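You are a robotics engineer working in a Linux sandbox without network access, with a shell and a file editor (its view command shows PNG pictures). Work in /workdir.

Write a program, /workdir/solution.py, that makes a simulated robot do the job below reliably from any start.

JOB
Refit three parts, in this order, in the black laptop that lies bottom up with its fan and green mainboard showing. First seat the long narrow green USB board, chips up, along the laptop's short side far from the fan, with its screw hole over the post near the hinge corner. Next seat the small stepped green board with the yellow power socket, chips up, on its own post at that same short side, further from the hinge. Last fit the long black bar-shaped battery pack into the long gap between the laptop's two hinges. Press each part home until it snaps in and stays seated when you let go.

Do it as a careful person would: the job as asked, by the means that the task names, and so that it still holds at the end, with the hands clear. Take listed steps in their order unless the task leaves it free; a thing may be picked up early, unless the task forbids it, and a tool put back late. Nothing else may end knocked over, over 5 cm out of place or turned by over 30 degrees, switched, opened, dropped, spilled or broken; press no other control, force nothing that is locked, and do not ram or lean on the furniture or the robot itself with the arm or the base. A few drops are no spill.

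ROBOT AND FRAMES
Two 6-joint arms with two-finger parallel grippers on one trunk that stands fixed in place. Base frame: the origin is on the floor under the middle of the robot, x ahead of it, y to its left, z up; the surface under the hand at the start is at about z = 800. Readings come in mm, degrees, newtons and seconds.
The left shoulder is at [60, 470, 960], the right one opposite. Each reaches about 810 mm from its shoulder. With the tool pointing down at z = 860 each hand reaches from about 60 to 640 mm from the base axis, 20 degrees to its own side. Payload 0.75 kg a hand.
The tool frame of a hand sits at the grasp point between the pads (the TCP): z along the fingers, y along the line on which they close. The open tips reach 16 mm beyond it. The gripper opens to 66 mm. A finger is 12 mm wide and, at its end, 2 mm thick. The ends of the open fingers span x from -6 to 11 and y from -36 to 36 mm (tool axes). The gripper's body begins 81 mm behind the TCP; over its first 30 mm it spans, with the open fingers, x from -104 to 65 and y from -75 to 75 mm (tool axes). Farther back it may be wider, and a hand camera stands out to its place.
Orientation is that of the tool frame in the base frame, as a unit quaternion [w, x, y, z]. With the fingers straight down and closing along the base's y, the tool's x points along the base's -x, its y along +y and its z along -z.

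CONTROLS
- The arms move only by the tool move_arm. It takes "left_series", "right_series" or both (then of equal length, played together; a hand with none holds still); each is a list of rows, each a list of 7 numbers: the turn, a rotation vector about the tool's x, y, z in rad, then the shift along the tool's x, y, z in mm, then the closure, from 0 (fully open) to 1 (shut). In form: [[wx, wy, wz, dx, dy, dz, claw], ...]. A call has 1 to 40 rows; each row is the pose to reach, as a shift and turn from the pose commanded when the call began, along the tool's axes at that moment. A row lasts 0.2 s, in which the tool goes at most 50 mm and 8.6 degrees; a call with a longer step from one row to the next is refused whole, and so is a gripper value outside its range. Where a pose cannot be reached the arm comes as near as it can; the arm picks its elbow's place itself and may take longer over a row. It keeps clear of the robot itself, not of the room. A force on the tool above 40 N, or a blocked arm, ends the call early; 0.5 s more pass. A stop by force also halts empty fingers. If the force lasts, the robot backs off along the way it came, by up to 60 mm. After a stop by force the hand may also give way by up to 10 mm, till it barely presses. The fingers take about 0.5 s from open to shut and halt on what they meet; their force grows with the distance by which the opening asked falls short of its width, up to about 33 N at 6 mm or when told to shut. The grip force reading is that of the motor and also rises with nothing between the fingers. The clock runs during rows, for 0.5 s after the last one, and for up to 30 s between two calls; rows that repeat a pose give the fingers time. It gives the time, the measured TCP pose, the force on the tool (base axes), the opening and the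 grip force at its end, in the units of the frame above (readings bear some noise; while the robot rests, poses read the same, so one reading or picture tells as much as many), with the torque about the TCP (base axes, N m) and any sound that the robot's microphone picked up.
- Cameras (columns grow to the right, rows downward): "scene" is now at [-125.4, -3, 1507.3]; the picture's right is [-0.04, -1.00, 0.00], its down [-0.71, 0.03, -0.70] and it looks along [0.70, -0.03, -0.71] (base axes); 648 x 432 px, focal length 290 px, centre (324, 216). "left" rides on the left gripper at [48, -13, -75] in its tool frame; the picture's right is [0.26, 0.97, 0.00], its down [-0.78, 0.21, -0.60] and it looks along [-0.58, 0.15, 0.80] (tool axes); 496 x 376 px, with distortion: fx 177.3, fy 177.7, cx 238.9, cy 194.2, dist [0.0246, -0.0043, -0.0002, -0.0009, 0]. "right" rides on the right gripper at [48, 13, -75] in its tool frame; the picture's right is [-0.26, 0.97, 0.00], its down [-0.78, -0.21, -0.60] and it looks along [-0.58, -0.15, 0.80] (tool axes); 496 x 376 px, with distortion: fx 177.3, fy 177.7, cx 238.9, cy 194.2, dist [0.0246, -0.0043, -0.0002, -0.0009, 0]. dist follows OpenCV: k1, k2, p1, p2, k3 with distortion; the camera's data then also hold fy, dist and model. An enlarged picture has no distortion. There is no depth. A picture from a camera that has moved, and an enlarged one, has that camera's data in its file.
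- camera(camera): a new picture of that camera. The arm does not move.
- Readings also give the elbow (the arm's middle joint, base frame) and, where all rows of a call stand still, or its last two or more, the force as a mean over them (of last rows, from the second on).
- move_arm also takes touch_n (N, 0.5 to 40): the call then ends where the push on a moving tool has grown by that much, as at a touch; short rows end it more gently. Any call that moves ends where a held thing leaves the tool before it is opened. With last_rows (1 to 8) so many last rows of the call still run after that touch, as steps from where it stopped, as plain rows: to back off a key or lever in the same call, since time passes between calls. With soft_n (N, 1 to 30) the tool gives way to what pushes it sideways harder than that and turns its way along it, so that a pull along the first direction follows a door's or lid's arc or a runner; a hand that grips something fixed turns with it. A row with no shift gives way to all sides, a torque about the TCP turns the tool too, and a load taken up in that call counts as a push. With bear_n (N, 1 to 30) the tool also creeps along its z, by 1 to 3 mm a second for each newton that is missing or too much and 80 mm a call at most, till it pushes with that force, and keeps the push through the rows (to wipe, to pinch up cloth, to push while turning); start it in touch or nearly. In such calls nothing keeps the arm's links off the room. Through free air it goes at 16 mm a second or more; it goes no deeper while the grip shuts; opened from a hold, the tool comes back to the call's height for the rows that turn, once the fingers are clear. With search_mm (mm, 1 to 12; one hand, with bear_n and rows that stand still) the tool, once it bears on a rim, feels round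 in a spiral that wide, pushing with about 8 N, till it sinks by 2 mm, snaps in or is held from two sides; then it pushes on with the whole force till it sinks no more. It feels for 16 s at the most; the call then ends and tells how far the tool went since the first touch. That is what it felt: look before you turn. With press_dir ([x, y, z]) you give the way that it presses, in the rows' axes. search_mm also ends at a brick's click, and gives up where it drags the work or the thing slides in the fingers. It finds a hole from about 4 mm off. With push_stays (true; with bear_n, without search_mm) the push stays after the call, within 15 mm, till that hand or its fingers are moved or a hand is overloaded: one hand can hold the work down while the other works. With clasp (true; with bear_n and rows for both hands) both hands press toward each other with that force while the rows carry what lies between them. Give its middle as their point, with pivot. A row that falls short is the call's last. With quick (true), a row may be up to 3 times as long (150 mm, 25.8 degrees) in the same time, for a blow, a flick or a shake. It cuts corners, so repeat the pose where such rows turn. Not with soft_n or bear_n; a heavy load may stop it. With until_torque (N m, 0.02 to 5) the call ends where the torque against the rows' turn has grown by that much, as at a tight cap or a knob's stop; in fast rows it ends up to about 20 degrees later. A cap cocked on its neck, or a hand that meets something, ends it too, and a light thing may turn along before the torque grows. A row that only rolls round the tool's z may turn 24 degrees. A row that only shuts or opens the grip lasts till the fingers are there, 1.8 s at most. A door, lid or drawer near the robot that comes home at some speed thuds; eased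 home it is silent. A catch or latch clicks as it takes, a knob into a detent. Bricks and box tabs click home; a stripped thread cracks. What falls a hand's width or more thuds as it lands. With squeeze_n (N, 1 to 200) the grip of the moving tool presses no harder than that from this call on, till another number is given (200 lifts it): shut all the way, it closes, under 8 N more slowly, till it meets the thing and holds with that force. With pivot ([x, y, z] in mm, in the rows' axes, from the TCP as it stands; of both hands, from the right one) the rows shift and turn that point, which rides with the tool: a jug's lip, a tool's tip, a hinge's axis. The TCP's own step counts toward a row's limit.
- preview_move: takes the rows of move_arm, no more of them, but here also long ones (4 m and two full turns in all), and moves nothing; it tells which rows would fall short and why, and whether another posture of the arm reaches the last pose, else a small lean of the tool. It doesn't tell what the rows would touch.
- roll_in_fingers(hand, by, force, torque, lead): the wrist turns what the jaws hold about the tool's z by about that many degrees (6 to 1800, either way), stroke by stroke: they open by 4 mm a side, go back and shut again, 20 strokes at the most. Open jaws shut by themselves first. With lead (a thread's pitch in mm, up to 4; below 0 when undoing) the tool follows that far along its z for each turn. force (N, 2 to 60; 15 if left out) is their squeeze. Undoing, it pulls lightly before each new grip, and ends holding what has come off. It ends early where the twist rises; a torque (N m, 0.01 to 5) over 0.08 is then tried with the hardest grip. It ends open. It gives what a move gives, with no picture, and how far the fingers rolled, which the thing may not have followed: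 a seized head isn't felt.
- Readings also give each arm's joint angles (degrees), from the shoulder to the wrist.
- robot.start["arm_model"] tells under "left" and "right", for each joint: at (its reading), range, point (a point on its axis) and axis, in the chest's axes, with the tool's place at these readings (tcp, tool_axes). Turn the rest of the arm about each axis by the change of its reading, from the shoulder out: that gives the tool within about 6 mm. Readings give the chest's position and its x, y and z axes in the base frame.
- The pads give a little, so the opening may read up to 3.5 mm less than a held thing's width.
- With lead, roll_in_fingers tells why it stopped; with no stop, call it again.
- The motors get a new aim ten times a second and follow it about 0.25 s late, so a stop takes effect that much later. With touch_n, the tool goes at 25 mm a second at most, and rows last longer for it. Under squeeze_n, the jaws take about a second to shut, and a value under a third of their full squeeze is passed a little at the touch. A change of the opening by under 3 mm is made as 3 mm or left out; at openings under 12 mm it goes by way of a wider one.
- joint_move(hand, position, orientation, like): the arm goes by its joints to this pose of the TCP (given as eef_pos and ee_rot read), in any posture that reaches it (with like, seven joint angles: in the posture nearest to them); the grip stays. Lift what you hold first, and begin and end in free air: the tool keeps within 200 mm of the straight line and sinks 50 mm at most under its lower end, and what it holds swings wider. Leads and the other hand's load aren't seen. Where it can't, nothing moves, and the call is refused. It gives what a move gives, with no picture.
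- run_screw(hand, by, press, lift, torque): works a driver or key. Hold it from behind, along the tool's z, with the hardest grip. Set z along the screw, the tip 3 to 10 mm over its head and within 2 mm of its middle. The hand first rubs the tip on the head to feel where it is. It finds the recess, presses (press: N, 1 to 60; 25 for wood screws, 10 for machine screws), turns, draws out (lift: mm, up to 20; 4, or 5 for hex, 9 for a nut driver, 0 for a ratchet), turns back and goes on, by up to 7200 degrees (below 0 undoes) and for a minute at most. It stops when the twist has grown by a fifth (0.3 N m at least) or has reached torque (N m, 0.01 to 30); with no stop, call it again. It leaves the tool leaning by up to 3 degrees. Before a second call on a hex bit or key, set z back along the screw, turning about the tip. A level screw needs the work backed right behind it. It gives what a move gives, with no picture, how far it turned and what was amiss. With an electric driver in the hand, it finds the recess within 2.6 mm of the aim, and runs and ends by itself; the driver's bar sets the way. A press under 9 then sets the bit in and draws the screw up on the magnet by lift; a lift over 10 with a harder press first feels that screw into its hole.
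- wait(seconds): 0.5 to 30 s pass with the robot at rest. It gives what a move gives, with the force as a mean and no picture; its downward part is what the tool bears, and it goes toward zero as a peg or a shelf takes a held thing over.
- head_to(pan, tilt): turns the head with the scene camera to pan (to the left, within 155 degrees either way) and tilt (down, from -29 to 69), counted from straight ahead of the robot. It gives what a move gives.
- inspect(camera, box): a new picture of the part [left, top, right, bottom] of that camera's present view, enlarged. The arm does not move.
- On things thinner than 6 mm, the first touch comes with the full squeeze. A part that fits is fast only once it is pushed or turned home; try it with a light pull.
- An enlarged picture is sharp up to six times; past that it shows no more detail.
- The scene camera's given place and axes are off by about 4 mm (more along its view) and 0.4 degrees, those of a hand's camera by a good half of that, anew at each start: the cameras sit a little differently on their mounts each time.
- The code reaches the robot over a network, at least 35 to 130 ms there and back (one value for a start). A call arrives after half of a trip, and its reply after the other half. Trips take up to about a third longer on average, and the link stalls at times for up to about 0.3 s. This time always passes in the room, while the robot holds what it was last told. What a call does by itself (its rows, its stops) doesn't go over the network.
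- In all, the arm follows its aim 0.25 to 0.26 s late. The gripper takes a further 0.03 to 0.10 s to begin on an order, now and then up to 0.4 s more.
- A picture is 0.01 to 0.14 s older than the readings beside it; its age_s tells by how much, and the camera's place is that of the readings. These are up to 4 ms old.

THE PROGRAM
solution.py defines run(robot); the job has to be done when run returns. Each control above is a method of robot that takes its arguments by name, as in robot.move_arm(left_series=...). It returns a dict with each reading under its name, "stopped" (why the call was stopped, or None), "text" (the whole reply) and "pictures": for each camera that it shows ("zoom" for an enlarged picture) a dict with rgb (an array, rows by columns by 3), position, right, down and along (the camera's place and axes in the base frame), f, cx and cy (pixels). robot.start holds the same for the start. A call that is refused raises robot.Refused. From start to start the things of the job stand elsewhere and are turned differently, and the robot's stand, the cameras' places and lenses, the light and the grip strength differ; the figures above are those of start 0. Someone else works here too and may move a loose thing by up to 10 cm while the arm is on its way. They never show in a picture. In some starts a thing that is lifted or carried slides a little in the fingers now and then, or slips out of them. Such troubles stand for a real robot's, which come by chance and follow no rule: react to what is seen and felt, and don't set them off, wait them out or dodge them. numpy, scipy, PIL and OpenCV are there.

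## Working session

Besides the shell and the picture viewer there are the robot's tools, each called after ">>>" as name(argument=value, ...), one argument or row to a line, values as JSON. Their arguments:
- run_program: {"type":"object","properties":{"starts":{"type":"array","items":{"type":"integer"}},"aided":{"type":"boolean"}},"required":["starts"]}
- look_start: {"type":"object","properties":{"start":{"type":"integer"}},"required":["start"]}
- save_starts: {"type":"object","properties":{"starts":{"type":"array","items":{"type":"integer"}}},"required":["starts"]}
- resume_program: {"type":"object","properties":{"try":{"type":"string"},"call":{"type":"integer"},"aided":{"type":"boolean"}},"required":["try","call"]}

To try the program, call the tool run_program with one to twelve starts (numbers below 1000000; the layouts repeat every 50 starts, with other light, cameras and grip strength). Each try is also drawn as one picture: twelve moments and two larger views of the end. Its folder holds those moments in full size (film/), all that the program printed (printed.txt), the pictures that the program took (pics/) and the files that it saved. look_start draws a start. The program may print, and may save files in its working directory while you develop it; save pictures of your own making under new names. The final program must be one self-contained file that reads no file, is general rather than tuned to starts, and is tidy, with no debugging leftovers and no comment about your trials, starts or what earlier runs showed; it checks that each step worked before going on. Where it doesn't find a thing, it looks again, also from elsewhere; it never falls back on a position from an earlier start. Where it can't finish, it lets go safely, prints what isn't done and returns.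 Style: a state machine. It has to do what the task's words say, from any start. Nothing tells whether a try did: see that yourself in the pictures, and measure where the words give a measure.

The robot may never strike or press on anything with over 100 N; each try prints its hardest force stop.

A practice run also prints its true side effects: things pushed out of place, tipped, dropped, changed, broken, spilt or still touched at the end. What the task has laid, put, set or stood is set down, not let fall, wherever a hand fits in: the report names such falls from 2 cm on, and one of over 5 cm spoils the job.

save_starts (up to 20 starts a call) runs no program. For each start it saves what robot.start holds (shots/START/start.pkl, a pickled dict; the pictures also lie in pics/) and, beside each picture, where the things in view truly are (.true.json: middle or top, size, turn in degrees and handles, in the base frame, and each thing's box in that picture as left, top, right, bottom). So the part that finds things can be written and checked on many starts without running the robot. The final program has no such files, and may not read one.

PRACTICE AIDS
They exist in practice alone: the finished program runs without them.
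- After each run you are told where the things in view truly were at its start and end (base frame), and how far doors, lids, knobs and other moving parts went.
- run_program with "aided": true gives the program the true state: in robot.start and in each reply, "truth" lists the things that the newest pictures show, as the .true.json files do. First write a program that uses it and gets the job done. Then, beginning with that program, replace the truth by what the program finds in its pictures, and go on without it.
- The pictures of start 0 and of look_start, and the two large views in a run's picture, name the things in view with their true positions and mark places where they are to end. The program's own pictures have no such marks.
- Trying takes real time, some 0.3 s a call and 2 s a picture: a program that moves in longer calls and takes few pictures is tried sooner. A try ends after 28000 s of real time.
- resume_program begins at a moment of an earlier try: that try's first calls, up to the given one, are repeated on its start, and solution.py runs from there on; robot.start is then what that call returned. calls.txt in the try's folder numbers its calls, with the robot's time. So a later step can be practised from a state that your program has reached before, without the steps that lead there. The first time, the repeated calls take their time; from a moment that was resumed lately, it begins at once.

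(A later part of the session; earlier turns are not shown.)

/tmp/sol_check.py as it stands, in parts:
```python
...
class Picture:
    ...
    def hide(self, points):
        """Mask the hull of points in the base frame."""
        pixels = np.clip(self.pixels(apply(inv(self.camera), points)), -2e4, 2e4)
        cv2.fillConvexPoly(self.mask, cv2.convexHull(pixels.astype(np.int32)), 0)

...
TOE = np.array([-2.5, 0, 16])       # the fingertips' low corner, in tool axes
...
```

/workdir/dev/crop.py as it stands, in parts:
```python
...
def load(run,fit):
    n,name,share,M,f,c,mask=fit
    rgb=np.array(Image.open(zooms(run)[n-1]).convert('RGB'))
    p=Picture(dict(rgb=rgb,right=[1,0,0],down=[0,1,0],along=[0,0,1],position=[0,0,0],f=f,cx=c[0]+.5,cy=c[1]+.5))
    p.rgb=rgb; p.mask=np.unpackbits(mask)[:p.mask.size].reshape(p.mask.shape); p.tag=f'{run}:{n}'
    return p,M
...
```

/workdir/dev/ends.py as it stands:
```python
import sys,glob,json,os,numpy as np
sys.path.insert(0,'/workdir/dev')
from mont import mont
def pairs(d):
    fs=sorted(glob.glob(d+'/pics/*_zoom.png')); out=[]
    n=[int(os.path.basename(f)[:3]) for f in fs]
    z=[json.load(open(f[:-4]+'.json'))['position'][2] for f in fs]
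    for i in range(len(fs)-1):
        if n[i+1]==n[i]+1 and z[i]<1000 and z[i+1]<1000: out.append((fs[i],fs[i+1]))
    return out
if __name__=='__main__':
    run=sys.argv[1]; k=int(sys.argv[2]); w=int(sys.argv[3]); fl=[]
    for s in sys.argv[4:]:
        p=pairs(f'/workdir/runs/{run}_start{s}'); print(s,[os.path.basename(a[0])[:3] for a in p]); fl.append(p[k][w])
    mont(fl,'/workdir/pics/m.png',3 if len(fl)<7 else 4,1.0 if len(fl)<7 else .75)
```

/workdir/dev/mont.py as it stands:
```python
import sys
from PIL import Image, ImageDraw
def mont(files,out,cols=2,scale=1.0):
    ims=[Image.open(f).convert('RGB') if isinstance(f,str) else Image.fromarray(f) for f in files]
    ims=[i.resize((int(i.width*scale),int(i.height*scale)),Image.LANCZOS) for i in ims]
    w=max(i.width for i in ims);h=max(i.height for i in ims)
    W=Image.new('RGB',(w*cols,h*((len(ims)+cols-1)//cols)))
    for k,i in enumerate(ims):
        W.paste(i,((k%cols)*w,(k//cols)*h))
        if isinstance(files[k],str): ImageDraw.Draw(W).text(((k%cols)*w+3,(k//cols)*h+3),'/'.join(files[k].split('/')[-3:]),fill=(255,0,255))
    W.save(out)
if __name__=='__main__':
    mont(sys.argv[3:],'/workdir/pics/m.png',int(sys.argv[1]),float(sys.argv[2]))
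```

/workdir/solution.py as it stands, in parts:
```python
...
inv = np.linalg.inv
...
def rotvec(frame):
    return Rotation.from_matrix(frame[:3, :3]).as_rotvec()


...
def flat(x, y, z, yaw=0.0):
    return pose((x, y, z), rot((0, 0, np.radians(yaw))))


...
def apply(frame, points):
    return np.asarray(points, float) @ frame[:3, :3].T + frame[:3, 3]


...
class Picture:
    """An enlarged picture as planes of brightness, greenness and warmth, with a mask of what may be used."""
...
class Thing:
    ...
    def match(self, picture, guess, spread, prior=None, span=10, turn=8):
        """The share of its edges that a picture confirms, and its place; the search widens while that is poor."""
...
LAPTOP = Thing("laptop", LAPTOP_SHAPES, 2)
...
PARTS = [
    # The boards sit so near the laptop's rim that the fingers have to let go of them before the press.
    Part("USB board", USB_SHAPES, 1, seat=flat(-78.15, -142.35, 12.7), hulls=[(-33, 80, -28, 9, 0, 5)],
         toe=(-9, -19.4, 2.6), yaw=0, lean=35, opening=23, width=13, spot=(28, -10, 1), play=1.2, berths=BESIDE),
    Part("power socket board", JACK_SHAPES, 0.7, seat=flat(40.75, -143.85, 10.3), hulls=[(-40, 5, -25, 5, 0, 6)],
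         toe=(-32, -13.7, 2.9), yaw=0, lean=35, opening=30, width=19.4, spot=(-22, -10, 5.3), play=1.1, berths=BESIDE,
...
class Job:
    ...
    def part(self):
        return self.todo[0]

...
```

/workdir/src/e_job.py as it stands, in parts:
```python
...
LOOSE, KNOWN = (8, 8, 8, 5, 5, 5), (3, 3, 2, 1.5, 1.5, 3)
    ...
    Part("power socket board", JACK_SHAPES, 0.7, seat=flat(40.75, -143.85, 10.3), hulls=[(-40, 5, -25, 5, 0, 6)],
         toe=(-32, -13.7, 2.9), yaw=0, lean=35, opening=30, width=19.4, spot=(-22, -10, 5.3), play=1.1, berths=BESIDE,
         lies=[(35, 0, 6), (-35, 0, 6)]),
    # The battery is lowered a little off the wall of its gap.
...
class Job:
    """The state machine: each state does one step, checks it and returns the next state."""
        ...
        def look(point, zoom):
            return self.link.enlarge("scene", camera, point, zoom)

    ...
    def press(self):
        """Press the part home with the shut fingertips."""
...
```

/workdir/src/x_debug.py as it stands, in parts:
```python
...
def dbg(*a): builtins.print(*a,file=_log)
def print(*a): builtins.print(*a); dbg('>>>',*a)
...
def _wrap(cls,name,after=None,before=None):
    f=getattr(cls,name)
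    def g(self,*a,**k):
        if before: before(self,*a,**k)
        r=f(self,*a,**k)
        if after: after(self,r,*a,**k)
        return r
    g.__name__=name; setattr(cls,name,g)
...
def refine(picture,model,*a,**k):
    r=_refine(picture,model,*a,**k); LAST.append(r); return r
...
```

View /workdir/pics/m.png

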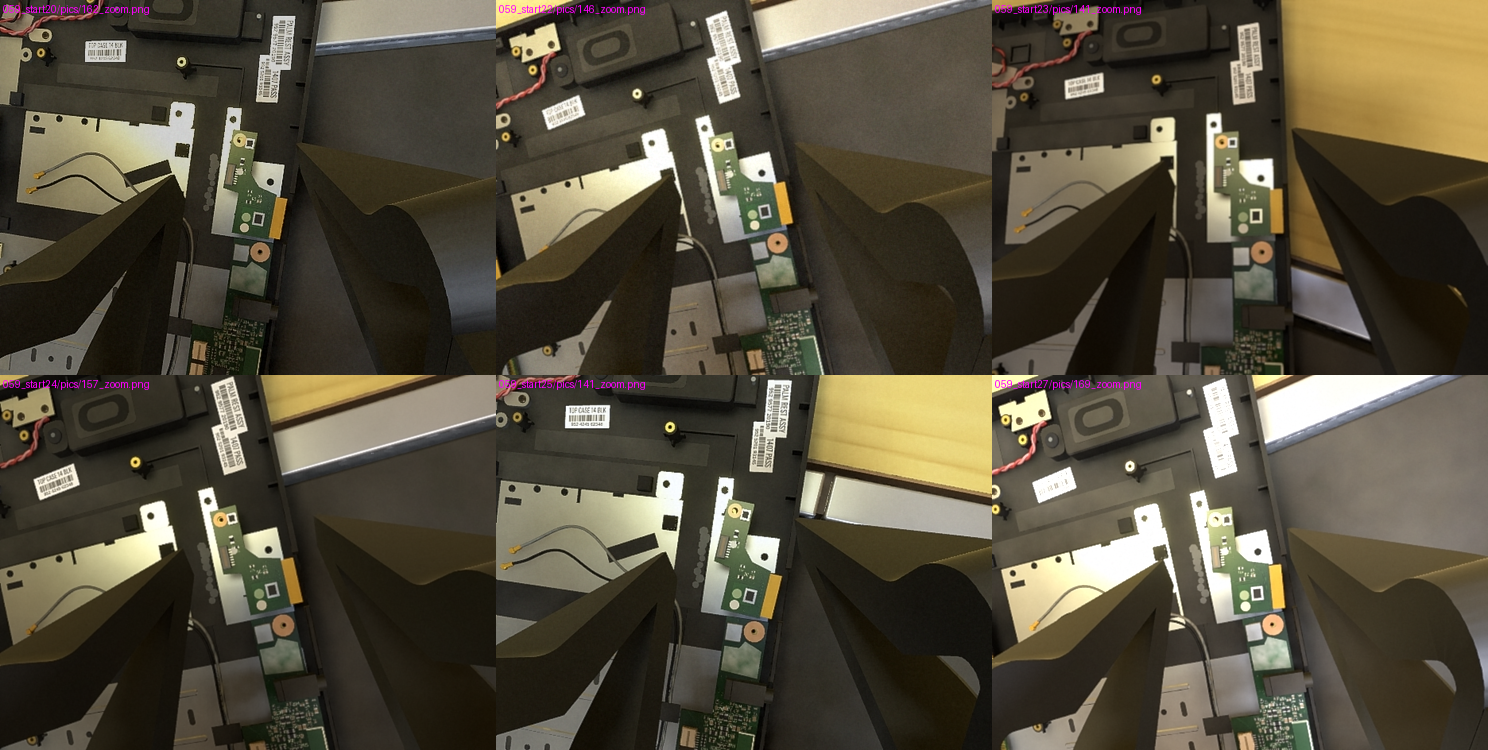

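```bash
cd /workdir && cat > dev/yawtrack.py <<'E'
import sys,glob,json,os,numpy as np
sys.path.insert(0,'/workdir/dev'); sys.path.insert(0,'/workdir')
from PIL import Image
from ends import pairs
import solution as S
np.set_printoptions(suppress=True,precision=1,linewidth=200)
def pic(f):
    d=json.load(open(f[:-4]+'.json')); d['rgb']=np.array(Image.open(f).convert('RGB')); return S.Picture(d)
def six(T): return np.r_[T[:3,3],np.degrees(S.rotvec(T))]
L={20:(516,145,-100),21:(523,155,-93),22:(439,77,-87),23:(502,159,-72),24:(472,98,-91),25:(512,144,-84),26:(556,192,-98),27:(524,82,-96),28:(541,31,-85),29:(571,34,-76)}
run=sys.argv[1]; part=S.PARTS[1]
for s in sys.argv[2:]:
    d=f'/workdir/runs/{run}_start{s}'; p=pairs(d); x,y,t=L[int(s)%50]
    fs=sorted(glob.glob(d+'/pics/*_zoom.png')); i=fs.index(p[3][0])
    lap=S.flat(x,y,800,t+90); print('##',s)
    for f in fs[i-3:i]+[a[0] for a in p[3:6]]:
        P=pic(f)
        sh,l=S.LAPTOP.match(P,lap,S.LOOSE,span=45)
        if sh>.5: lap=l
        sh2,pl=part.match(P,l@part.seat,S.KNOWN)
        e=S.inv(l@part.seat)@pl; c=part.hulls[0].mean(0)
        print(os.path.basename(f),'%.2f %.2f'%(sh,sh2),'mid',S.apply(e,c)-c,'hole',e[:3,3],'rot',six(e)[3:])
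E
time python3 dev/yawtrack.py 059 20 22 23 24 25 27 28 29
```

```text
## 20
127_zoom.png 0.53 0.77 mid [-3.6 -2.4 23.1] hole [-3.4 -2.9 22.5] rot [-6.8 -1.6 -0.4]
129_zoom.png 0.57 0.79 mid [ 0.2 -0.9  8.9] hole [ 0.2 -1.   9. ] rot [-1.8 -1.1 -0.1]
131_zoom.png 0.58 0.78 mid [0.4 1.1 6.2] hole [0.5 1.  6.5] rot [-0.7 -1.2 -0. ]
136_zoom.png 0.56 0.88 mid [0.2 0.3 1.6] hole [0.4 0.  2.1] rot [-0.2 -1.7 -1. ]
145_zoom.png 0.60 0.90 mid [0.2 0.4 1.3] hole [0.5 0.1 1.7] rot [-0.2 -1.6 -1. ]
161_zoom.png 0.62 0.86 mid [-0.1  0.1  0.2] hole [ 0.3 -0.7  0.1] rot [-0.4 -0.1 -2.3]
## 22
115_zoom.png 0.56 0.75 mid [ 0.2 -0.5  9.3] hole [ 0.3 -0.4  9.6] rot [ 0.1 -1.2  0.2]
117_zoom.png 0.58 0.77 mid [0.2 0.3 5.8] hole [0.2 0.5 6.6] rot [ 2.3 -1.3  0.1]
119_zoom.png 0.61 0.74 mid [0.6 0.6 2.7] hole [0.7 0.6 3. ] rot [-0.5 -1.2 -0.1]
124_zoom.png 0.58 0.84 mid [-0.2 -0.2  1.4] hole [-0.  -0.4  1.8] rot [-0.2 -1.3 -0.5]
129_zoom.png 0.58 0.86 mid [-0.2 -0.1  1.2] hole [-0.  -0.3  1.6] rot [-0.3 -1.3 -0.5]
145_zoom.png 0.57 0.82 mid [-0.1  0.   0.1] hole [ 0.2 -0.5  0.1] rot [-0.5 -0.3 -1.5]
## 23
111_zoom.png 0.55 0.70 mid [1.9 1.1 6.4] hole [1.9 1.1 6.7] rot [ 0.2 -1.1  0. ]
114_zoom.png 0.56 0.72 mid [ 0.3 -0.6  4.9] hole [ 0.5 -0.8  5.1] rot [-0.3 -1.  -0.4]
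116_zoom.png 0.59 0.74 mid [-0.3 -0.1  1.7] hole [-0.3 -0.   1.7] rot [-0.2 -0.4  0.3]
121_zoom.png 0.56 0.81 mid [-0.3 -0.2  1.4] hole [-0.3 -0.   1.7] rot [-0.  -1.   0.4]
126_zoom.png 0.58 0.80 mid [-0.2 -0.1  1.2] hole [-0.2 -0.   1.6] rot [-0.1 -1.4  0.2]
140_zoom.png 0.54 0.76 mid [-0.1 -0.   0.1] hole [ 0.  -0.2  0.1] rot [-0.4 -0.3 -0.6]
## 24
124_zoom.png 0.54 0.76 mid [ 0.2 -0.3  9.9] hole [ 0.3 -0.4 10.3] rot [-0.5 -1.6 -0.2]
126_zoom.png 0.57 0.78 mid [-0.1 -0.5  7.2] hole [-0.1 -0.5  7.7] rot [ 0.7 -1.2 -0.1]
128_zoom.png 0.57 0.78 mid [-0.4 -0.5  3.1] hole [-0.3 -0.5  3.3] rot [-0.8 -1.1 -0. ]
133_zoom.png 0.57 0.85 mid [0.4 0.  1.3] hole [0.3 0.4 1.8] rot [-0.2 -1.8  1.2]
142_zoom.png 0.58 0.86 mid [0.5 0.1 1. ] hole [0.4 0.4 1.5] rot [-0.2 -1.8  1.1]
156_zoom.png 0.55 0.83 mid [ 0. -0.  0.] hole [-0.   0.1  0. ] rot [-0.4 -0.3  0.4]
## 25
112_zoom.png 0.53 0.76 mid [0.1 1.2 8.2] hole [0.1 1.2 8.7] rot [ 0.  -1.6  0.1]
114_zoom.png 0.56 0.76 mid [-0.8  1.5  4.3] hole [-0.8  1.6  4.7] rot [ 0.6 -0.9  0.3]
117_zoom.png 0.56 0.77 mid [-0.4  0.1  4.5] hole [-0.3  0.1  4.9] rot [-0.3 -1.4  0.1]
122_zoom.png 0.58 0.85 mid [-0.2 -0.   1.3] hole [ 0.1 -0.3  1.9] rot [-0.  -2.1 -1. ]
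125_zoom.png 0.59 0.87 mid [-0.1  0.   1.1] hole [ 0.2 -0.3  1.7] rot [-0.1 -2.  -1. ]
140_zoom.png 0.59 0.83 mid [-0.1  0.2 -0. ] hole [ 0.8 -1.6  0.1] rot [-0.3 -0.5 -5.5]
## 27
136_zoom.png 0.57 0.72 mid [0.1 0.2 8.5] hole [0.1 0.2 8.7] rot [ 0.3 -0.6  0.1]
138_zoom.png 0.59 0.71 mid [-0.3  0.6  5.5] hole [-0.3  0.7  5.9] rot [ 0.6 -1.   0.4]
140_zoom.png 0.59 0.73 mid [0.5 0.7 5.2] hole [0.5 0.9 5.7] rot [ 0.5 -1.2  0.4]
145_zoom.png 0.57 0.80 mid [0.  0.4 0.9] hole [0.1 0.4 1.2] rot [ 0.  -1.1  0.1]
150_zoom.png 0.57 0.84 mid [0.2 0.4 1. ] hole [0.2 0.4 1.5] rot [-0.2 -1.7  0.1]
168_zoom.png 0.55 0.80 mid [-0.1  0.2 -0.1] hole [ 0.8 -1.6  0. ] rot [-0.4 -0.4 -5.7]
## 28
107_zoom.png 0.58 0.75 mid [0.3 0.5 7.1] hole [0.4 0.4 7.3] rot [-1.5 -1.5 -0.3]
109_zoom.png 0.56 0.74 mid [1.1 0.7 7.1] hole [1.2 0.5 7.3] rot [-1.6 -1.6 -0.3]
111_zoom.png 0.57 0.76 mid [ 0.3 -0.3  4.1] hole [ 0.4 -0.4  4.2] rot [-0.5 -0.7 -0.1]
117_zoom.png 0.56 0.85 mid [ 0.1 -0.5  1.5] hole [ 0.  -0.3  1.8] rot [-0.2 -1.3  0.7]
120_zoom.png 0.56 0.86 mid [ 0.2 -0.4  1.1] hole [ 0.1 -0.2  1.5] rot [-0.3 -1.2  0.6]
134_zoom.png 0.56 0.83 mid [-0.  -0.   0.1] hole [-0.1  0.1  0. ] rot [-0.6 -0.2  0.6]
## 29
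138_zoom.png 0.55 0.66 mid [1.2 1.8 3.2] hole [1.1 2.  3.6] rot [ 0.6 -1.   0.5]
141_zoom.png 0.56 0.69 mid [-0.5 -0.9  4.5] hole [-0.4 -1.1  4.7] rot [-0.1 -0.8 -0.5]
143_zoom.png 0.57 0.71 mid [-0.3 -0.2  1.5] hole [-0.2 -0.3  1.5] rot [-0.3 -0.3 -0.2]
148_zoom.png 0.56 0.79 mid [-0.2 -0.1  1.1] hole [-0.2 -0.1  1.3] rot [-0.1 -0.9  0. ]
153_zoom.png 0.56 0.82 mid [-0.1 -0.1  1.2] hole [-0.1 -0.1  1.4] rot [-0.4 -1.   0.2]
169_zoom.png 0.56 0.79 mid [-0.1 -0.   0.1] hole [-0.  -0.1  0.1] rot [-0.4 -0.2 -0.2]
real	1m55.573s
user	1m54.548s
sys	0m2.158s
```

```bash
cd /workdir && cp -r src old/src7 && cp solution.py old/solution_059.py && cat src/x_resume.py src/x_mk.sh; ls runs | tail -40 | tr '\n' ' '; ./lg 057 111 "== press" | head -0; for s in 103 104 110 111 113 114 116 118 119 102; do echo "# $s"; ./lg 057 $s | awk '/== press.*jack/{p=1} /== next_part/{p=0} p' | grep -E " s |^tip" | cut -c1-110; done
```

```text
def run(robot):
    first=pickle.load(open('/workdir/shots/%d/start.pkl'%START,'rb'))
    now=robot.start
    class R:
        Refused=robot.Refused; start=first
        def __getattr__(self,n): return getattr(robot,n)
    job=Job(R())
    r=robot.wait(seconds=0.5)
    for arm in job.arms.values():
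        arm.note(r); arm.aim=arm.joints.copy(); arm.closure=1.0 if arm.opening<21 else 1-arm.opening/66
    state=setup(job)
    job.prepare=state
    job.run()
#!/bin/bash
# x_mk.sh RUN START firstpart lastpart : builds a resume test that begins with a survey
cd /workdir
L=$(grep -m1 "cal left" runs/$1_start$2/log.txt | sed 's/.*\[//' | awk '{print -$1","(-$2)","(-$3)}'); R=$(grep -m1 "cal right" runs/$1_start$2/log.txt | sed 's/.*\[//' | awk '{print -$1","(-$2)","(-$3)}')
cat > /tmp/rs.py <<X
START=$2
def setup(job):
    job.todo=PARTS[$3:$4]
    for side,o in (('left',($L)),('right',($R))): job.arms[side].eye=pose(o)@job.arms[side].eye
    return job.survey
Job.ATTEMPTS=5
X
./mk src/x_debug.py src/x_resume.py /tmp/rs.py "${@:5}"
040_start52 041_start52 042_start0 043_start0 044_start0 045_start0 046_start0 047_start0 048_start0 049_start0 049_start8 050_start8 051_start0 052_start0 053_start10 054_start10 055_start10 056_start8 057_start102 057_start103 057_start104 057_start110 057_start111 057_start113 057_start114 057_start116 057_start118 057_start119 058_start153 058_start166 059_start20 059_start21 059_start22 059_start23 059_start24 059_start25 059_start26 059_start27 059_start28 059_start29 # 103
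tip -8 lean 33 bend 60
67 s 0.89 0.78*10 [0 0.1 0.9] [0.8 -1.8 -1.2] toe [-21.3 -8.2 23.1] F [8.54 -9.87 0.25] 40.4
69 s 0.87 0.77*10 [-0.1 0.2 -0.5] [0.2 -0.3 -1.8] toe [-20.6 -8.5 31.7] F [4.52 -5.02 -7.48] 40.0
# 104
tip 19 lean 45 bend 51
47 s 0.82*4 0.86*4 [0.2 0.3 1] [-0.6 -3.7 -0.1] toe [-19 -10.3 23.5] F [2.89 2.64 -2.67] 40.5
49 s 0.82 0.86 [-0 0 0.2] [-0.4 0.1 -0.2] toe [-31.5 -10.5 27.7] F [15.69 12.96 -7.51] 40.0
# 110
tip 12 lean 37 bend 56
47 s 0.85 0.84 [0.1 0.5 1.2] [-0.2 -2.8 -2.1] toe [-21.8 -9.9 18.8] F [7.68 8.13 -6.6] 40.6
49 s 0.81 0.83 [-0.1 0.2 -0] [-0.5 -0.3 -3.4] toe [-19.9 -9.4 33.3] F [-3.09 -3.4 -8.43] 40.0
# 111
tip 1 lean 38 bend 37
45 s 0.77*10 0.80 [-0.1 0.2 1] [-0.3 -2.1 -1.3] toe [-22.5 -10.7 21.9] F [-4.33 -2.77 -0.26] 40.4
54 s 0.79 0.81*4 [-0.3 0.2 1.2] [0.3 -1.5 -1.6] toe [-30 -5.6 64.4] F [-17.61 -12.53 0.93] 40.0
tip 2 lean 39 bend 38
56 s 0.78*10 0.81 [-0 0.3 1.1] [-0.2 -2.3 -1.4] toe [-23.3 -9.1 19.5] F [20.03 13.86 -1.92] 40.0
58 s 0.76*10 0.80 [-0 0 -0.2] [-0.4 -0.5 -1.3] toe [-23.3 -11 28.7] F [-3.35 -2.39 -7.99] 40.0
# 113
tip 19 lean 34 bend 57
51 s 0.80 0.81 [0.3 -0.3 0.9] [-0.7 -1.7 0.8] toe [-21.2 -9.4 19.5] F [-9.84 -12.75 1.68] 40.5
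53 s 0.77*10 0.81 [0.1 0 -0.2] [-0.6 -0.4 1.1] toe [-21.7 -8.6 32.8] F [10.32 13.99 -6] 40.0
# 114
tip 1 lean 38 bend 30
50 s 0.79 0.81 [0.5 0.3 1] [-0.2 -2.4 -1] toe [-21.9 -9.5 21.7] F [2.27 1.42 -1.14] 40.3
52 s 0.76*10 0.80 [-0 0.1 -0.1] [-0.6 -0.6 -1.7] toe [-20 -8.9 38.2] F [21.15 16.68 -5.14] 40.0
# 116
tip 19 lean 44 bend 60
53 s 0.79*4 0.86*4 [0.1 0.2 0.8] [-0.8 -3.9 -0.9] toe [-28.1 -5.6 17.9] F [-3.18 -4.33 -2.47] 40.5
55 s 0.79 0.85 [-0 -0 0] [-0.6 -0.2 -0.7] toe [-23.9 -9.6 28.6] F [4.96 5.03 -8.2] 40.0
# 118
tip 30 lean 38 bend 60
51 s 0.83*4 0.86 [0.6 0 0.9] [-1.8 -4 -1.3] toe [-23.5 -10.7 19.5] F [-2.17 -2.88 -2.59] 40.3
53 s 0.78 0.86 [0 0 -0.3] [-0.6 -0.4 -2.5] toe [-20.4 -7.7 36.1] F [2.49 1.94 -7.16] 39.9
# 119
tip 10 lean 32 bend 62
50 s 0.87 0.83 [-0 0.1 1] [-0.2 -2.8 -0] toe [-20.3 -11.1 20.2] F [10.58 13.02 -2.16] 40.6
52 s 0.85 0.83 [-0 0 -0.3] [-0.6 -0.5 0.2] toe [-25.4 -12.1 25.7] F [2.07 2.45 -8.2] 40.2
# 102
tip 16 lean 33 bend 62
54 s 0.81 0.82 [0 -0.1 1.1] [-0.4 -1.7 3.4] toe [-22.2 -10.3 21.2] F [-1.53 -0.88 -2.36] 40.5
56 s 0.76*10 0.80 [0.1 -0 -0] [-0.5 -0.4 2.6] toe [-23.2 -11.3 29.4] F [6.11 6.35 1.18] 40.0
```

```bash
cd /workdir && cat > src/x_press.py <<'E'

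JOB=[None]; WATCH=[False]
def _watch(self,r,*a):
    J=JOB[0]
    if not WATCH[0] or J.part.firm: return
    P=self.look(apply(J.place,J.part.model.centre),1.8)
    sh,pl=refine(P,J.part.model,J.place,KNOWN)
    P2=P
    for hull in J.part.hulls: P2.hide(apply(pl,hull))
    sl,l=refine(P2,LAPTOP.model,J.laptop,LOOSE)
    e=inv(l@J.part.seat)@pl; c=J.part.hulls[0].mean(0)
    dbg('      w',P.n,'%.2f %.2f'%(sh,sl),(apply(e,c)-c).round(1),six(e)[3:].round(1),'toe',apply(inv(pl)@self.pose,TOE).round(1),'F',self.force)
for _n in ('nudge','lean_on','grip'): _wrap(Arm,_n,_watch)
_wrap(Job,'press',before=lambda self: (JOB.__setitem__(0,self),WATCH.__setitem__(0,self.part is PARTS[1])),after=lambda self,r: WATCH.__setitem__(0,False))
_init=Job.__init__
def _i(self,robot): _init(self,robot); self.todo=self.todo[:2]
Job.__init__=_i
E
./mk src/x_debug.py src/x_press.py
```

```text
(no output)
```

>>> run_program(
  starts=[25,27],
)

```text
start 25: the program ran to its end; ended at 147 s after 132 calls; force stops 0; side effects: none; picture: runs/060_start25/film.png
truly, at the start (base frame, mm): opened laptop middle [512.0, 144.0, 814.0], turned -84.0 degrees; laptop battery pack middle [333.0, 150.0, 809.0], turned -90.0 degrees; usb board middle [460.0, -149.0, 803.0], turned -90.0 degrees; cooling fan middle [468.0, 252.0, 814.0], turned to -0.0 degrees (shut 0.0, open 360.0); laptop lid middle [520.0, 145.0, 803.0], turned to -0.0 degrees (shut 0.0, open 135.0); black aerial lead middle [522.0, 46.0, 811.0]; grey aerial lead middle [527.0, 44.0, 811.0]; power jack board middle [579.0, -142.0, 803.0], turned -90.0 degrees; clock battery middle [547.0, 312.0, 819.0], turned -84.0 degrees; wireless card middle [662.0, -298.0, 801.0], turned -78.0 degrees
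truly, at the end (base frame, mm): opened laptop middle [512.0, 144.0, 814.0], turned -84.0 degrees; clock battery middle [547.0, 312.0, 819.0], turned -84.0 degrees; cooling fan middle [468.0, 252.0, 814.0], turned to 0.0 degrees (shut 0.0, open 360.0); laptop battery pack middle [333.0, 150.0, 809.0], turned -90.0 degrees; wireless card middle [662.0, -298.0, 801.0], turned -78.0 degrees; laptop lid middle [520.0, 145.0, 803.0], turned to -0.0 degrees (shut 0.0, open 135.0); black aerial plug middle [524.0, 99.0, 811.0], turned -60.0 degrees; grey aerial plug middle [532.0, 96.0, 811.0], turned -53.0 degrees; usb board middle [472.0, -12.0, 815.0], turned -84.0 degrees; nylon spudger middle [607.0, 670.0, 802.0], turned -89.0 degrees; power jack board middle [551.0, -7.0, 814.0], turned -88.0 degrees; black aerial lead middle [522.0, 46.0, 811.0]; grey aerial lead middle [527.0, 44.0, 811.0]; dust brush middle [635.0, 675.0, 808.0], turned -86.0 degrees; red tester screwdriver middle [801.0, -388.0, 811.0], turned -123.0 degrees
truly, parts that move: cooling fan turns from 0 (shut) to 360 (open) degrees: -0 at the start, -0 to -0 on the way, 0 at the end; laptop lid turns from 0 (shut) to 135 (open) degrees: -0 at the start, -0 to -0 on the way, -0 at the end; right top drawer slides from 0 (shut) to 340 (open) mm: 0 at the start, 0 to 0 on the way, 0 at the end
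All three parts are seated.

start 27: the program ran to its end; ended at 150 s after 142 calls; force stops 0; side effects: none; picture: runs/060_start27/film.png
truly, at the start (base frame, mm): opened laptop middle [524.0, 82.0, 814.0], turned -96.0 degrees; usb board middle [460.0, -199.0, 803.0], turned -90.0 degrees; nylon spudger middle [607.0, 619.0, 802.0], turned -89.0 degrees; dust brush middle [635.0, 625.0, 808.0], turned -86.0 degrees; power jack board middle [578.0, -192.0, 803.0], turned -90.0 degrees; left top drawer middle [470.0, 601.0, 635.0], slid to 0.0 (shut 0.0, open 360.0); microfibre cloth middle [649.0, 822.0, 803.0], its own corners [[571.0, 898.0, 803.0], [574.0, 750.0, 803.0], [722.0, 750.0, 803.0], [719.0, 897.0, 803.0]], 100% lying open; laptop battery pack middle [333.0, 100.0, 809.0], turned -90.0 degrees; wireless card middle [662.0, -348.0, 801.0], turned -78.0 degrees; laptop lid middle [532.0, 81.0, 803.0], turned to -0.0 degrees (shut 0.0, open 135.0)
truly, at the end (base frame, mm): opened laptop middle [524.0, 82.0, 814.0], turned -96.0 degrees; cooling fan middle [503.0, 196.0, 814.0], turned to 0.0 degrees (shut 0.0, open 360.0); clock battery middle [594.0, 239.0, 819.0], turned -96.0 degrees; wireless card middle [662.0, -348.0, 801.0], turned -78.0 degrees; usb board middle [453.0, -62.0, 815.0], turned -98.0 degrees; power jack board middle [530.0, -73.0, 814.0], turned -99.0 degrees; laptop battery pack middle [333.0, 100.0, 809.0], turned -90.0 degrees; nylon spudger middle [607.0, 619.0, 802.0], turned -89.0 degrees; laptop lid middle [532.0, 81.0, 803.0], turned to -0.0 degrees (shut 0.0, open 135.0); grey aerial lead middle [518.0, -19.0, 811.0]; black aerial lead middle [513.0, -16.0, 811.0]; dust brush middle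 [635.0, 625.0, 808.0], turned -86.0 degrees; grey aerial plug middle [534.0, 31.0, 811.0], turned -65.0 degrees
truly, parts that move: left top drawer slides from 0 (shut) to 360 (open) mm: 0 at the start, 0 to 0 on the way, 0 at the end; laptop lid turns from 0 (shut) to 135 (open) degrees: -0 at the start, -0 to -0 on the way, -0 at the end; cooling fan turns from 0 (shut) to 360 (open) degrees: -0 at the start, -0 to -0 on the way, 0 at the end; right top drawer slides from 0 (shut) to 340 (open) mm: 0 at the start, 0 to 0 on the way, 0 at the end
All three parts are seated.
```

```bash
cd /workdir && for s in 25 27; do echo "# $s"; ./lg 060 $s | awk '/== press.*jack/{p=1} /== next_part/{p=0} p' | cut -c1-130; done
```

```text
# 25
== press 115.1 jack
tip 20 lean 33 bend 59
 w 40 0.85 0.83 [0.4 0.4 0.9] [-0.9 -3.6 -0.8] toe [-23.5 -9.9 16.5] F [7.26 7.38 -1.32]
42 s 0.85 0.83 [0.5 0.4 1] [-0.4 -2.8 -0.7] toe [-23.7 -9.8 16.3] F [7.26 7.38 -1.32] 39.4
 w 43 0.72 0.94 [0.5 0.4 0.8] [-0.7 -3.1 -0.6] toe [-25.2 -10.9 16.5] F [-6.96 -8.27 -2.09]
 w 44 0.74 0.95 [0.6 0.4 0.7] [-0.6 -2.9 -0.6] toe [-22.3 -10.4 11.9] F [-2.86 -3.46 -0.16]
 w 45 0.76 0.95 [0.6 0.4 0.7] [-0.5 -3.1 -0.5] toe [-21.9 -9.2 12.5] F [-0.51 -0.53 -0.39]
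 w 46 0.75 0.95 [0.6 0.4 0.6] [-0.6 -3.1 -0.6] toe [-22.8 -9.4 7.5] F [-11.72 -13.45 2.86]
 w 47 0.25 0.95 [0.9 0.8 0.6] [-0.4 -2.8 -0] toe [-22.2 -8.7 6.7] F [-14.03 -15.3 3.67]
 w 48 0.24 0.95 [1 0.8 0.6] [-0.3 -3 -0.6] toe [-21.8 -8.3 6.5] F [10.23 11.96 1.91]
 !! 129.7 move_arm ['heard: snap'] snap None
 push 4 F [0.48 -0.03 5.73] [547.4 -9.4 817.1]
 w 49 0.27 0.94 [-0.1 2.2 1.1] [-0.4 -2.5 -0.8] toe [-21.6 -10.1 4.8] F [0.48 -0.03 5.73]
 push 1 F [12.1 12.04 5.76] [547.4 -9.4 817.1]
 w 50 0.29 0.95 [-0.1 2.1 1.3] [-0.3 -2.6 -0.8] toe [-21.6 -10 4.6] F [12.1 12.04 5.76]
== inspect 133.2 jack
52 s 0.82 0.83 [-0.1 0.2 -0.1] [-0.9 -0.3 -4] toe [-21.4 -10 31] F [6.28 5.91 -6.5] 40.0
# 27
== press 119.5 jack
tip 2 lean 33 bend 66
 w 44 0.80 0.79 [-0.1 0.3 0.9] [-0.9 -3.3 -1.8] toe [-21.3 -9.9 20.4] F [1.76 2.18 -0.21]
46 s 0.80 0.80 [-0.1 0.3 0.9] [-0.4 -1.7 -1.7] toe [-21.7 -9.8 20.3] F [1.76 2.18 -0.21] 39.7
 w 47 0.65 0.90 [0.2 0.2 0.8] [-0.7 -2.2 -1] toe [-21.9 -9.5 20.5] F [2.67 3.28 -0.08]
 w 48 0.65 0.90 [0.1 0.2 1] [-0.7 -2.3 -1.3] toe [-22.8 -8.4 10.2] F [-4 -3.68 3.51]
 w 49 0.53 0.88 [0.1 0.2 0.8] [-0.6 -2.1 -1.2] toe [-23 -8.5 9.9] F [-0.44 0.49 4.41]
 w 50 0.52 0.90 [0.4 0.3 0.6] [-0.6 -1.8 -1.5] toe [-23.3 -8.7 6.6] F [-3.65 -3.73 5.61]
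 w 51 0.44 0.89 [0.4 0.6 1] [-0.5 -1.9 -2.4] toe [-23.2 -8.8 6] F [-9.08 -10.02 6.98]
 push 4 F [5.17 4.34 9.36] [526.2 -80.8 811.9]
 w 52 0.62 0.91 [0.3 0.2 0.8] [-0.7 -2.1 -2.1] toe [-23.4 -8.6 5.8] F [5.17 4.34 9.36]
 !! 133.3 move_arm ['heard: snap'] snap None
 push 7 F [6.71 5.9 12.35] [526 -81.2 811.7]
 w 53 0.23 0.88 [-0.1 2.9 0.5] [-0.6 -1.8 -0.6] toe [-23.2 -11.3 5.6] F [6.71 5.9 12.35]
 push 1 F [6.84 8.69 8.92] [526 -81.2 811.6]
 w 54 0.23 0.89 [-0.1 2.9 0.5] [-0.7 -1.8 -0.5] toe [-23.2 -11.3 5.6] F [6.84 8.69 8.92]
== inspect 136.8 jack
56 s 0.73*10 0.80 [-0 0.1 -0] [-0.3 -0.4 -2.4] toe [-22.9 -10.2 26.9] F [4.22 4.5 -7.28] 40.0
```

```bash
cd /workdir && python3 - <<'E'
import glob,sys
sys.path.insert(0,'dev')
from mont import mont
from PIL import Image
import numpy as np
fs=sorted(glob.glob('runs/060_start25/pics/*_zoom.png'))
sel=[fs[i] for i in (42,44,45,46,47,48,49,51)]
mont(sel,'pics/m.png',4,0.8)
print(sel)
E
```

```text
['runs/060_start25/pics/128_zoom.png', 'runs/060_start25/pics/134_zoom.png', 'runs/060_start25/pics/136_zoom.png', 'runs/060_start25/pics/138_zoom.png', 'runs/060_start25/pics/140_zoom.png', 'runs/060_start25/pics/142_zoom.png', 'runs/060_start25/pics/145_zoom.png', 'runs/060_start25/pics/149_zoom.png']
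```

View /workdir/pics/m.png

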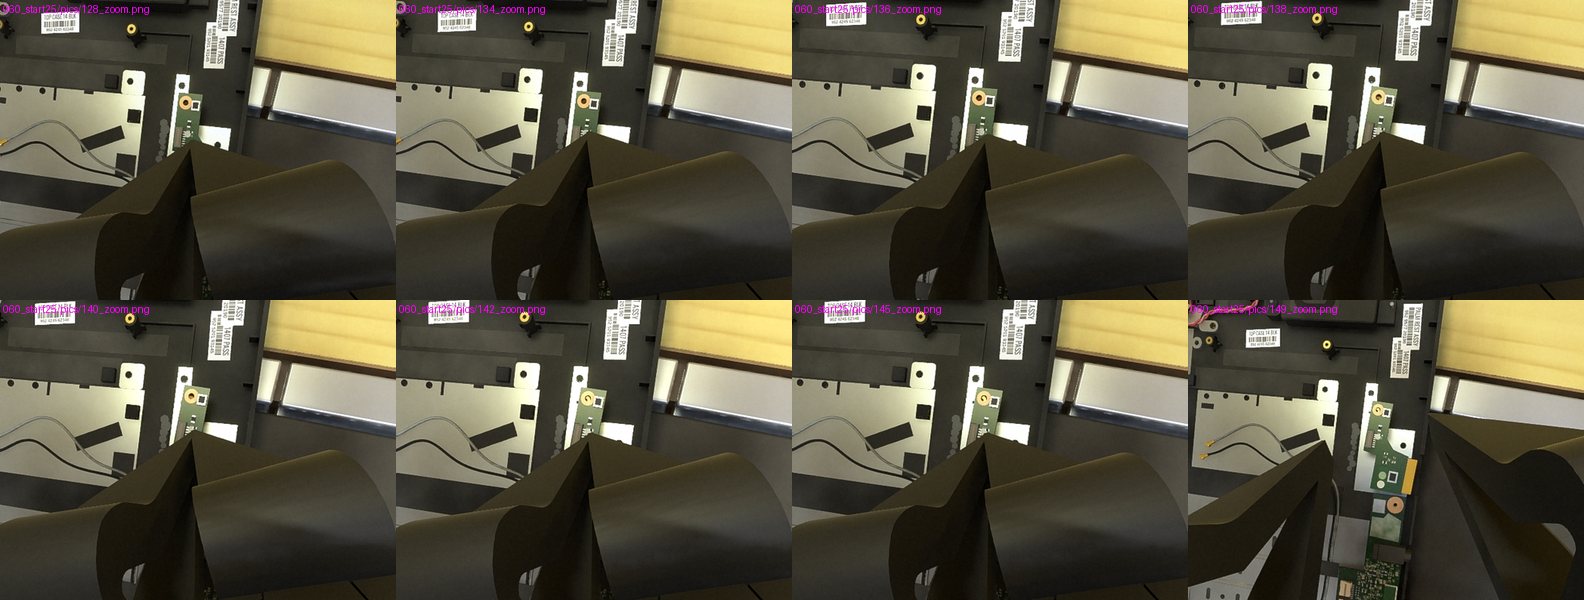

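```bash
cd /workdir && grep -n "spot=(-22" src/e_job.py && sed -i 's/spot=(-22, -10, 5.3), play=1.1, berths=BESIDE,$/spot=(-17.5, -7.5, 5.3), play=1.1,/; s/^         lies=\[(35, 0, 6), (-35, 0, 6)\]),/         berths=BESIDE, lies=[(35, 0, 6), (-35, 0, 6)]),/' src/e_job.py && grep -n -A3 '"power socket board"' src/e_job.py && cat > src/x_jack.py <<'E'

_init=Job.__init__
def _i(self,robot): _init(self,robot); self.todo=self.todo[1:2]
Job.__init__=_i
E
cat > pp <<'E'
#!/bin/bash
r=$1; w=$2; shift; shift
for s in "$@"; do echo "# $s: $(./lg $r $s | awk -v w="== press.*$w" '$0~w{p=1} /== next_part/{p=0} p' | grep -E " s |^tip|push|>>>" | sed 's/ F \[.*//; s/^[0-9]* s [^ ]* [^ ]*//; s/push /p/' | tr '\n' '|')"; done
E
chmod +x pp; ./mk src/x_debug.py src/x_jack.py
```

```text
91:         toe=(-32, -13.7, 2.9), yaw=0, lean=35, opening=30, width=19.4, spot=(-22, -10, 5.3), play=1.1, berths=BESIDE,
90:    Part("power socket board", JACK_SHAPES, 0.7, seat=flat(40.75, -143.85, 10.3), hulls=[(-40, 5, -25, 5, 0, 6)],
91-         toe=(-32, -13.7, 2.9), yaw=0, lean=35, opening=30, width=19.4, spot=(-17.5, -7.5, 5.3), play=1.1,
92-         berths=BESIDE, lies=[(35, 0, 6), (-35, 0, 6)]),
93-    # The battery is lowered a little off the wall of its gap.
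```

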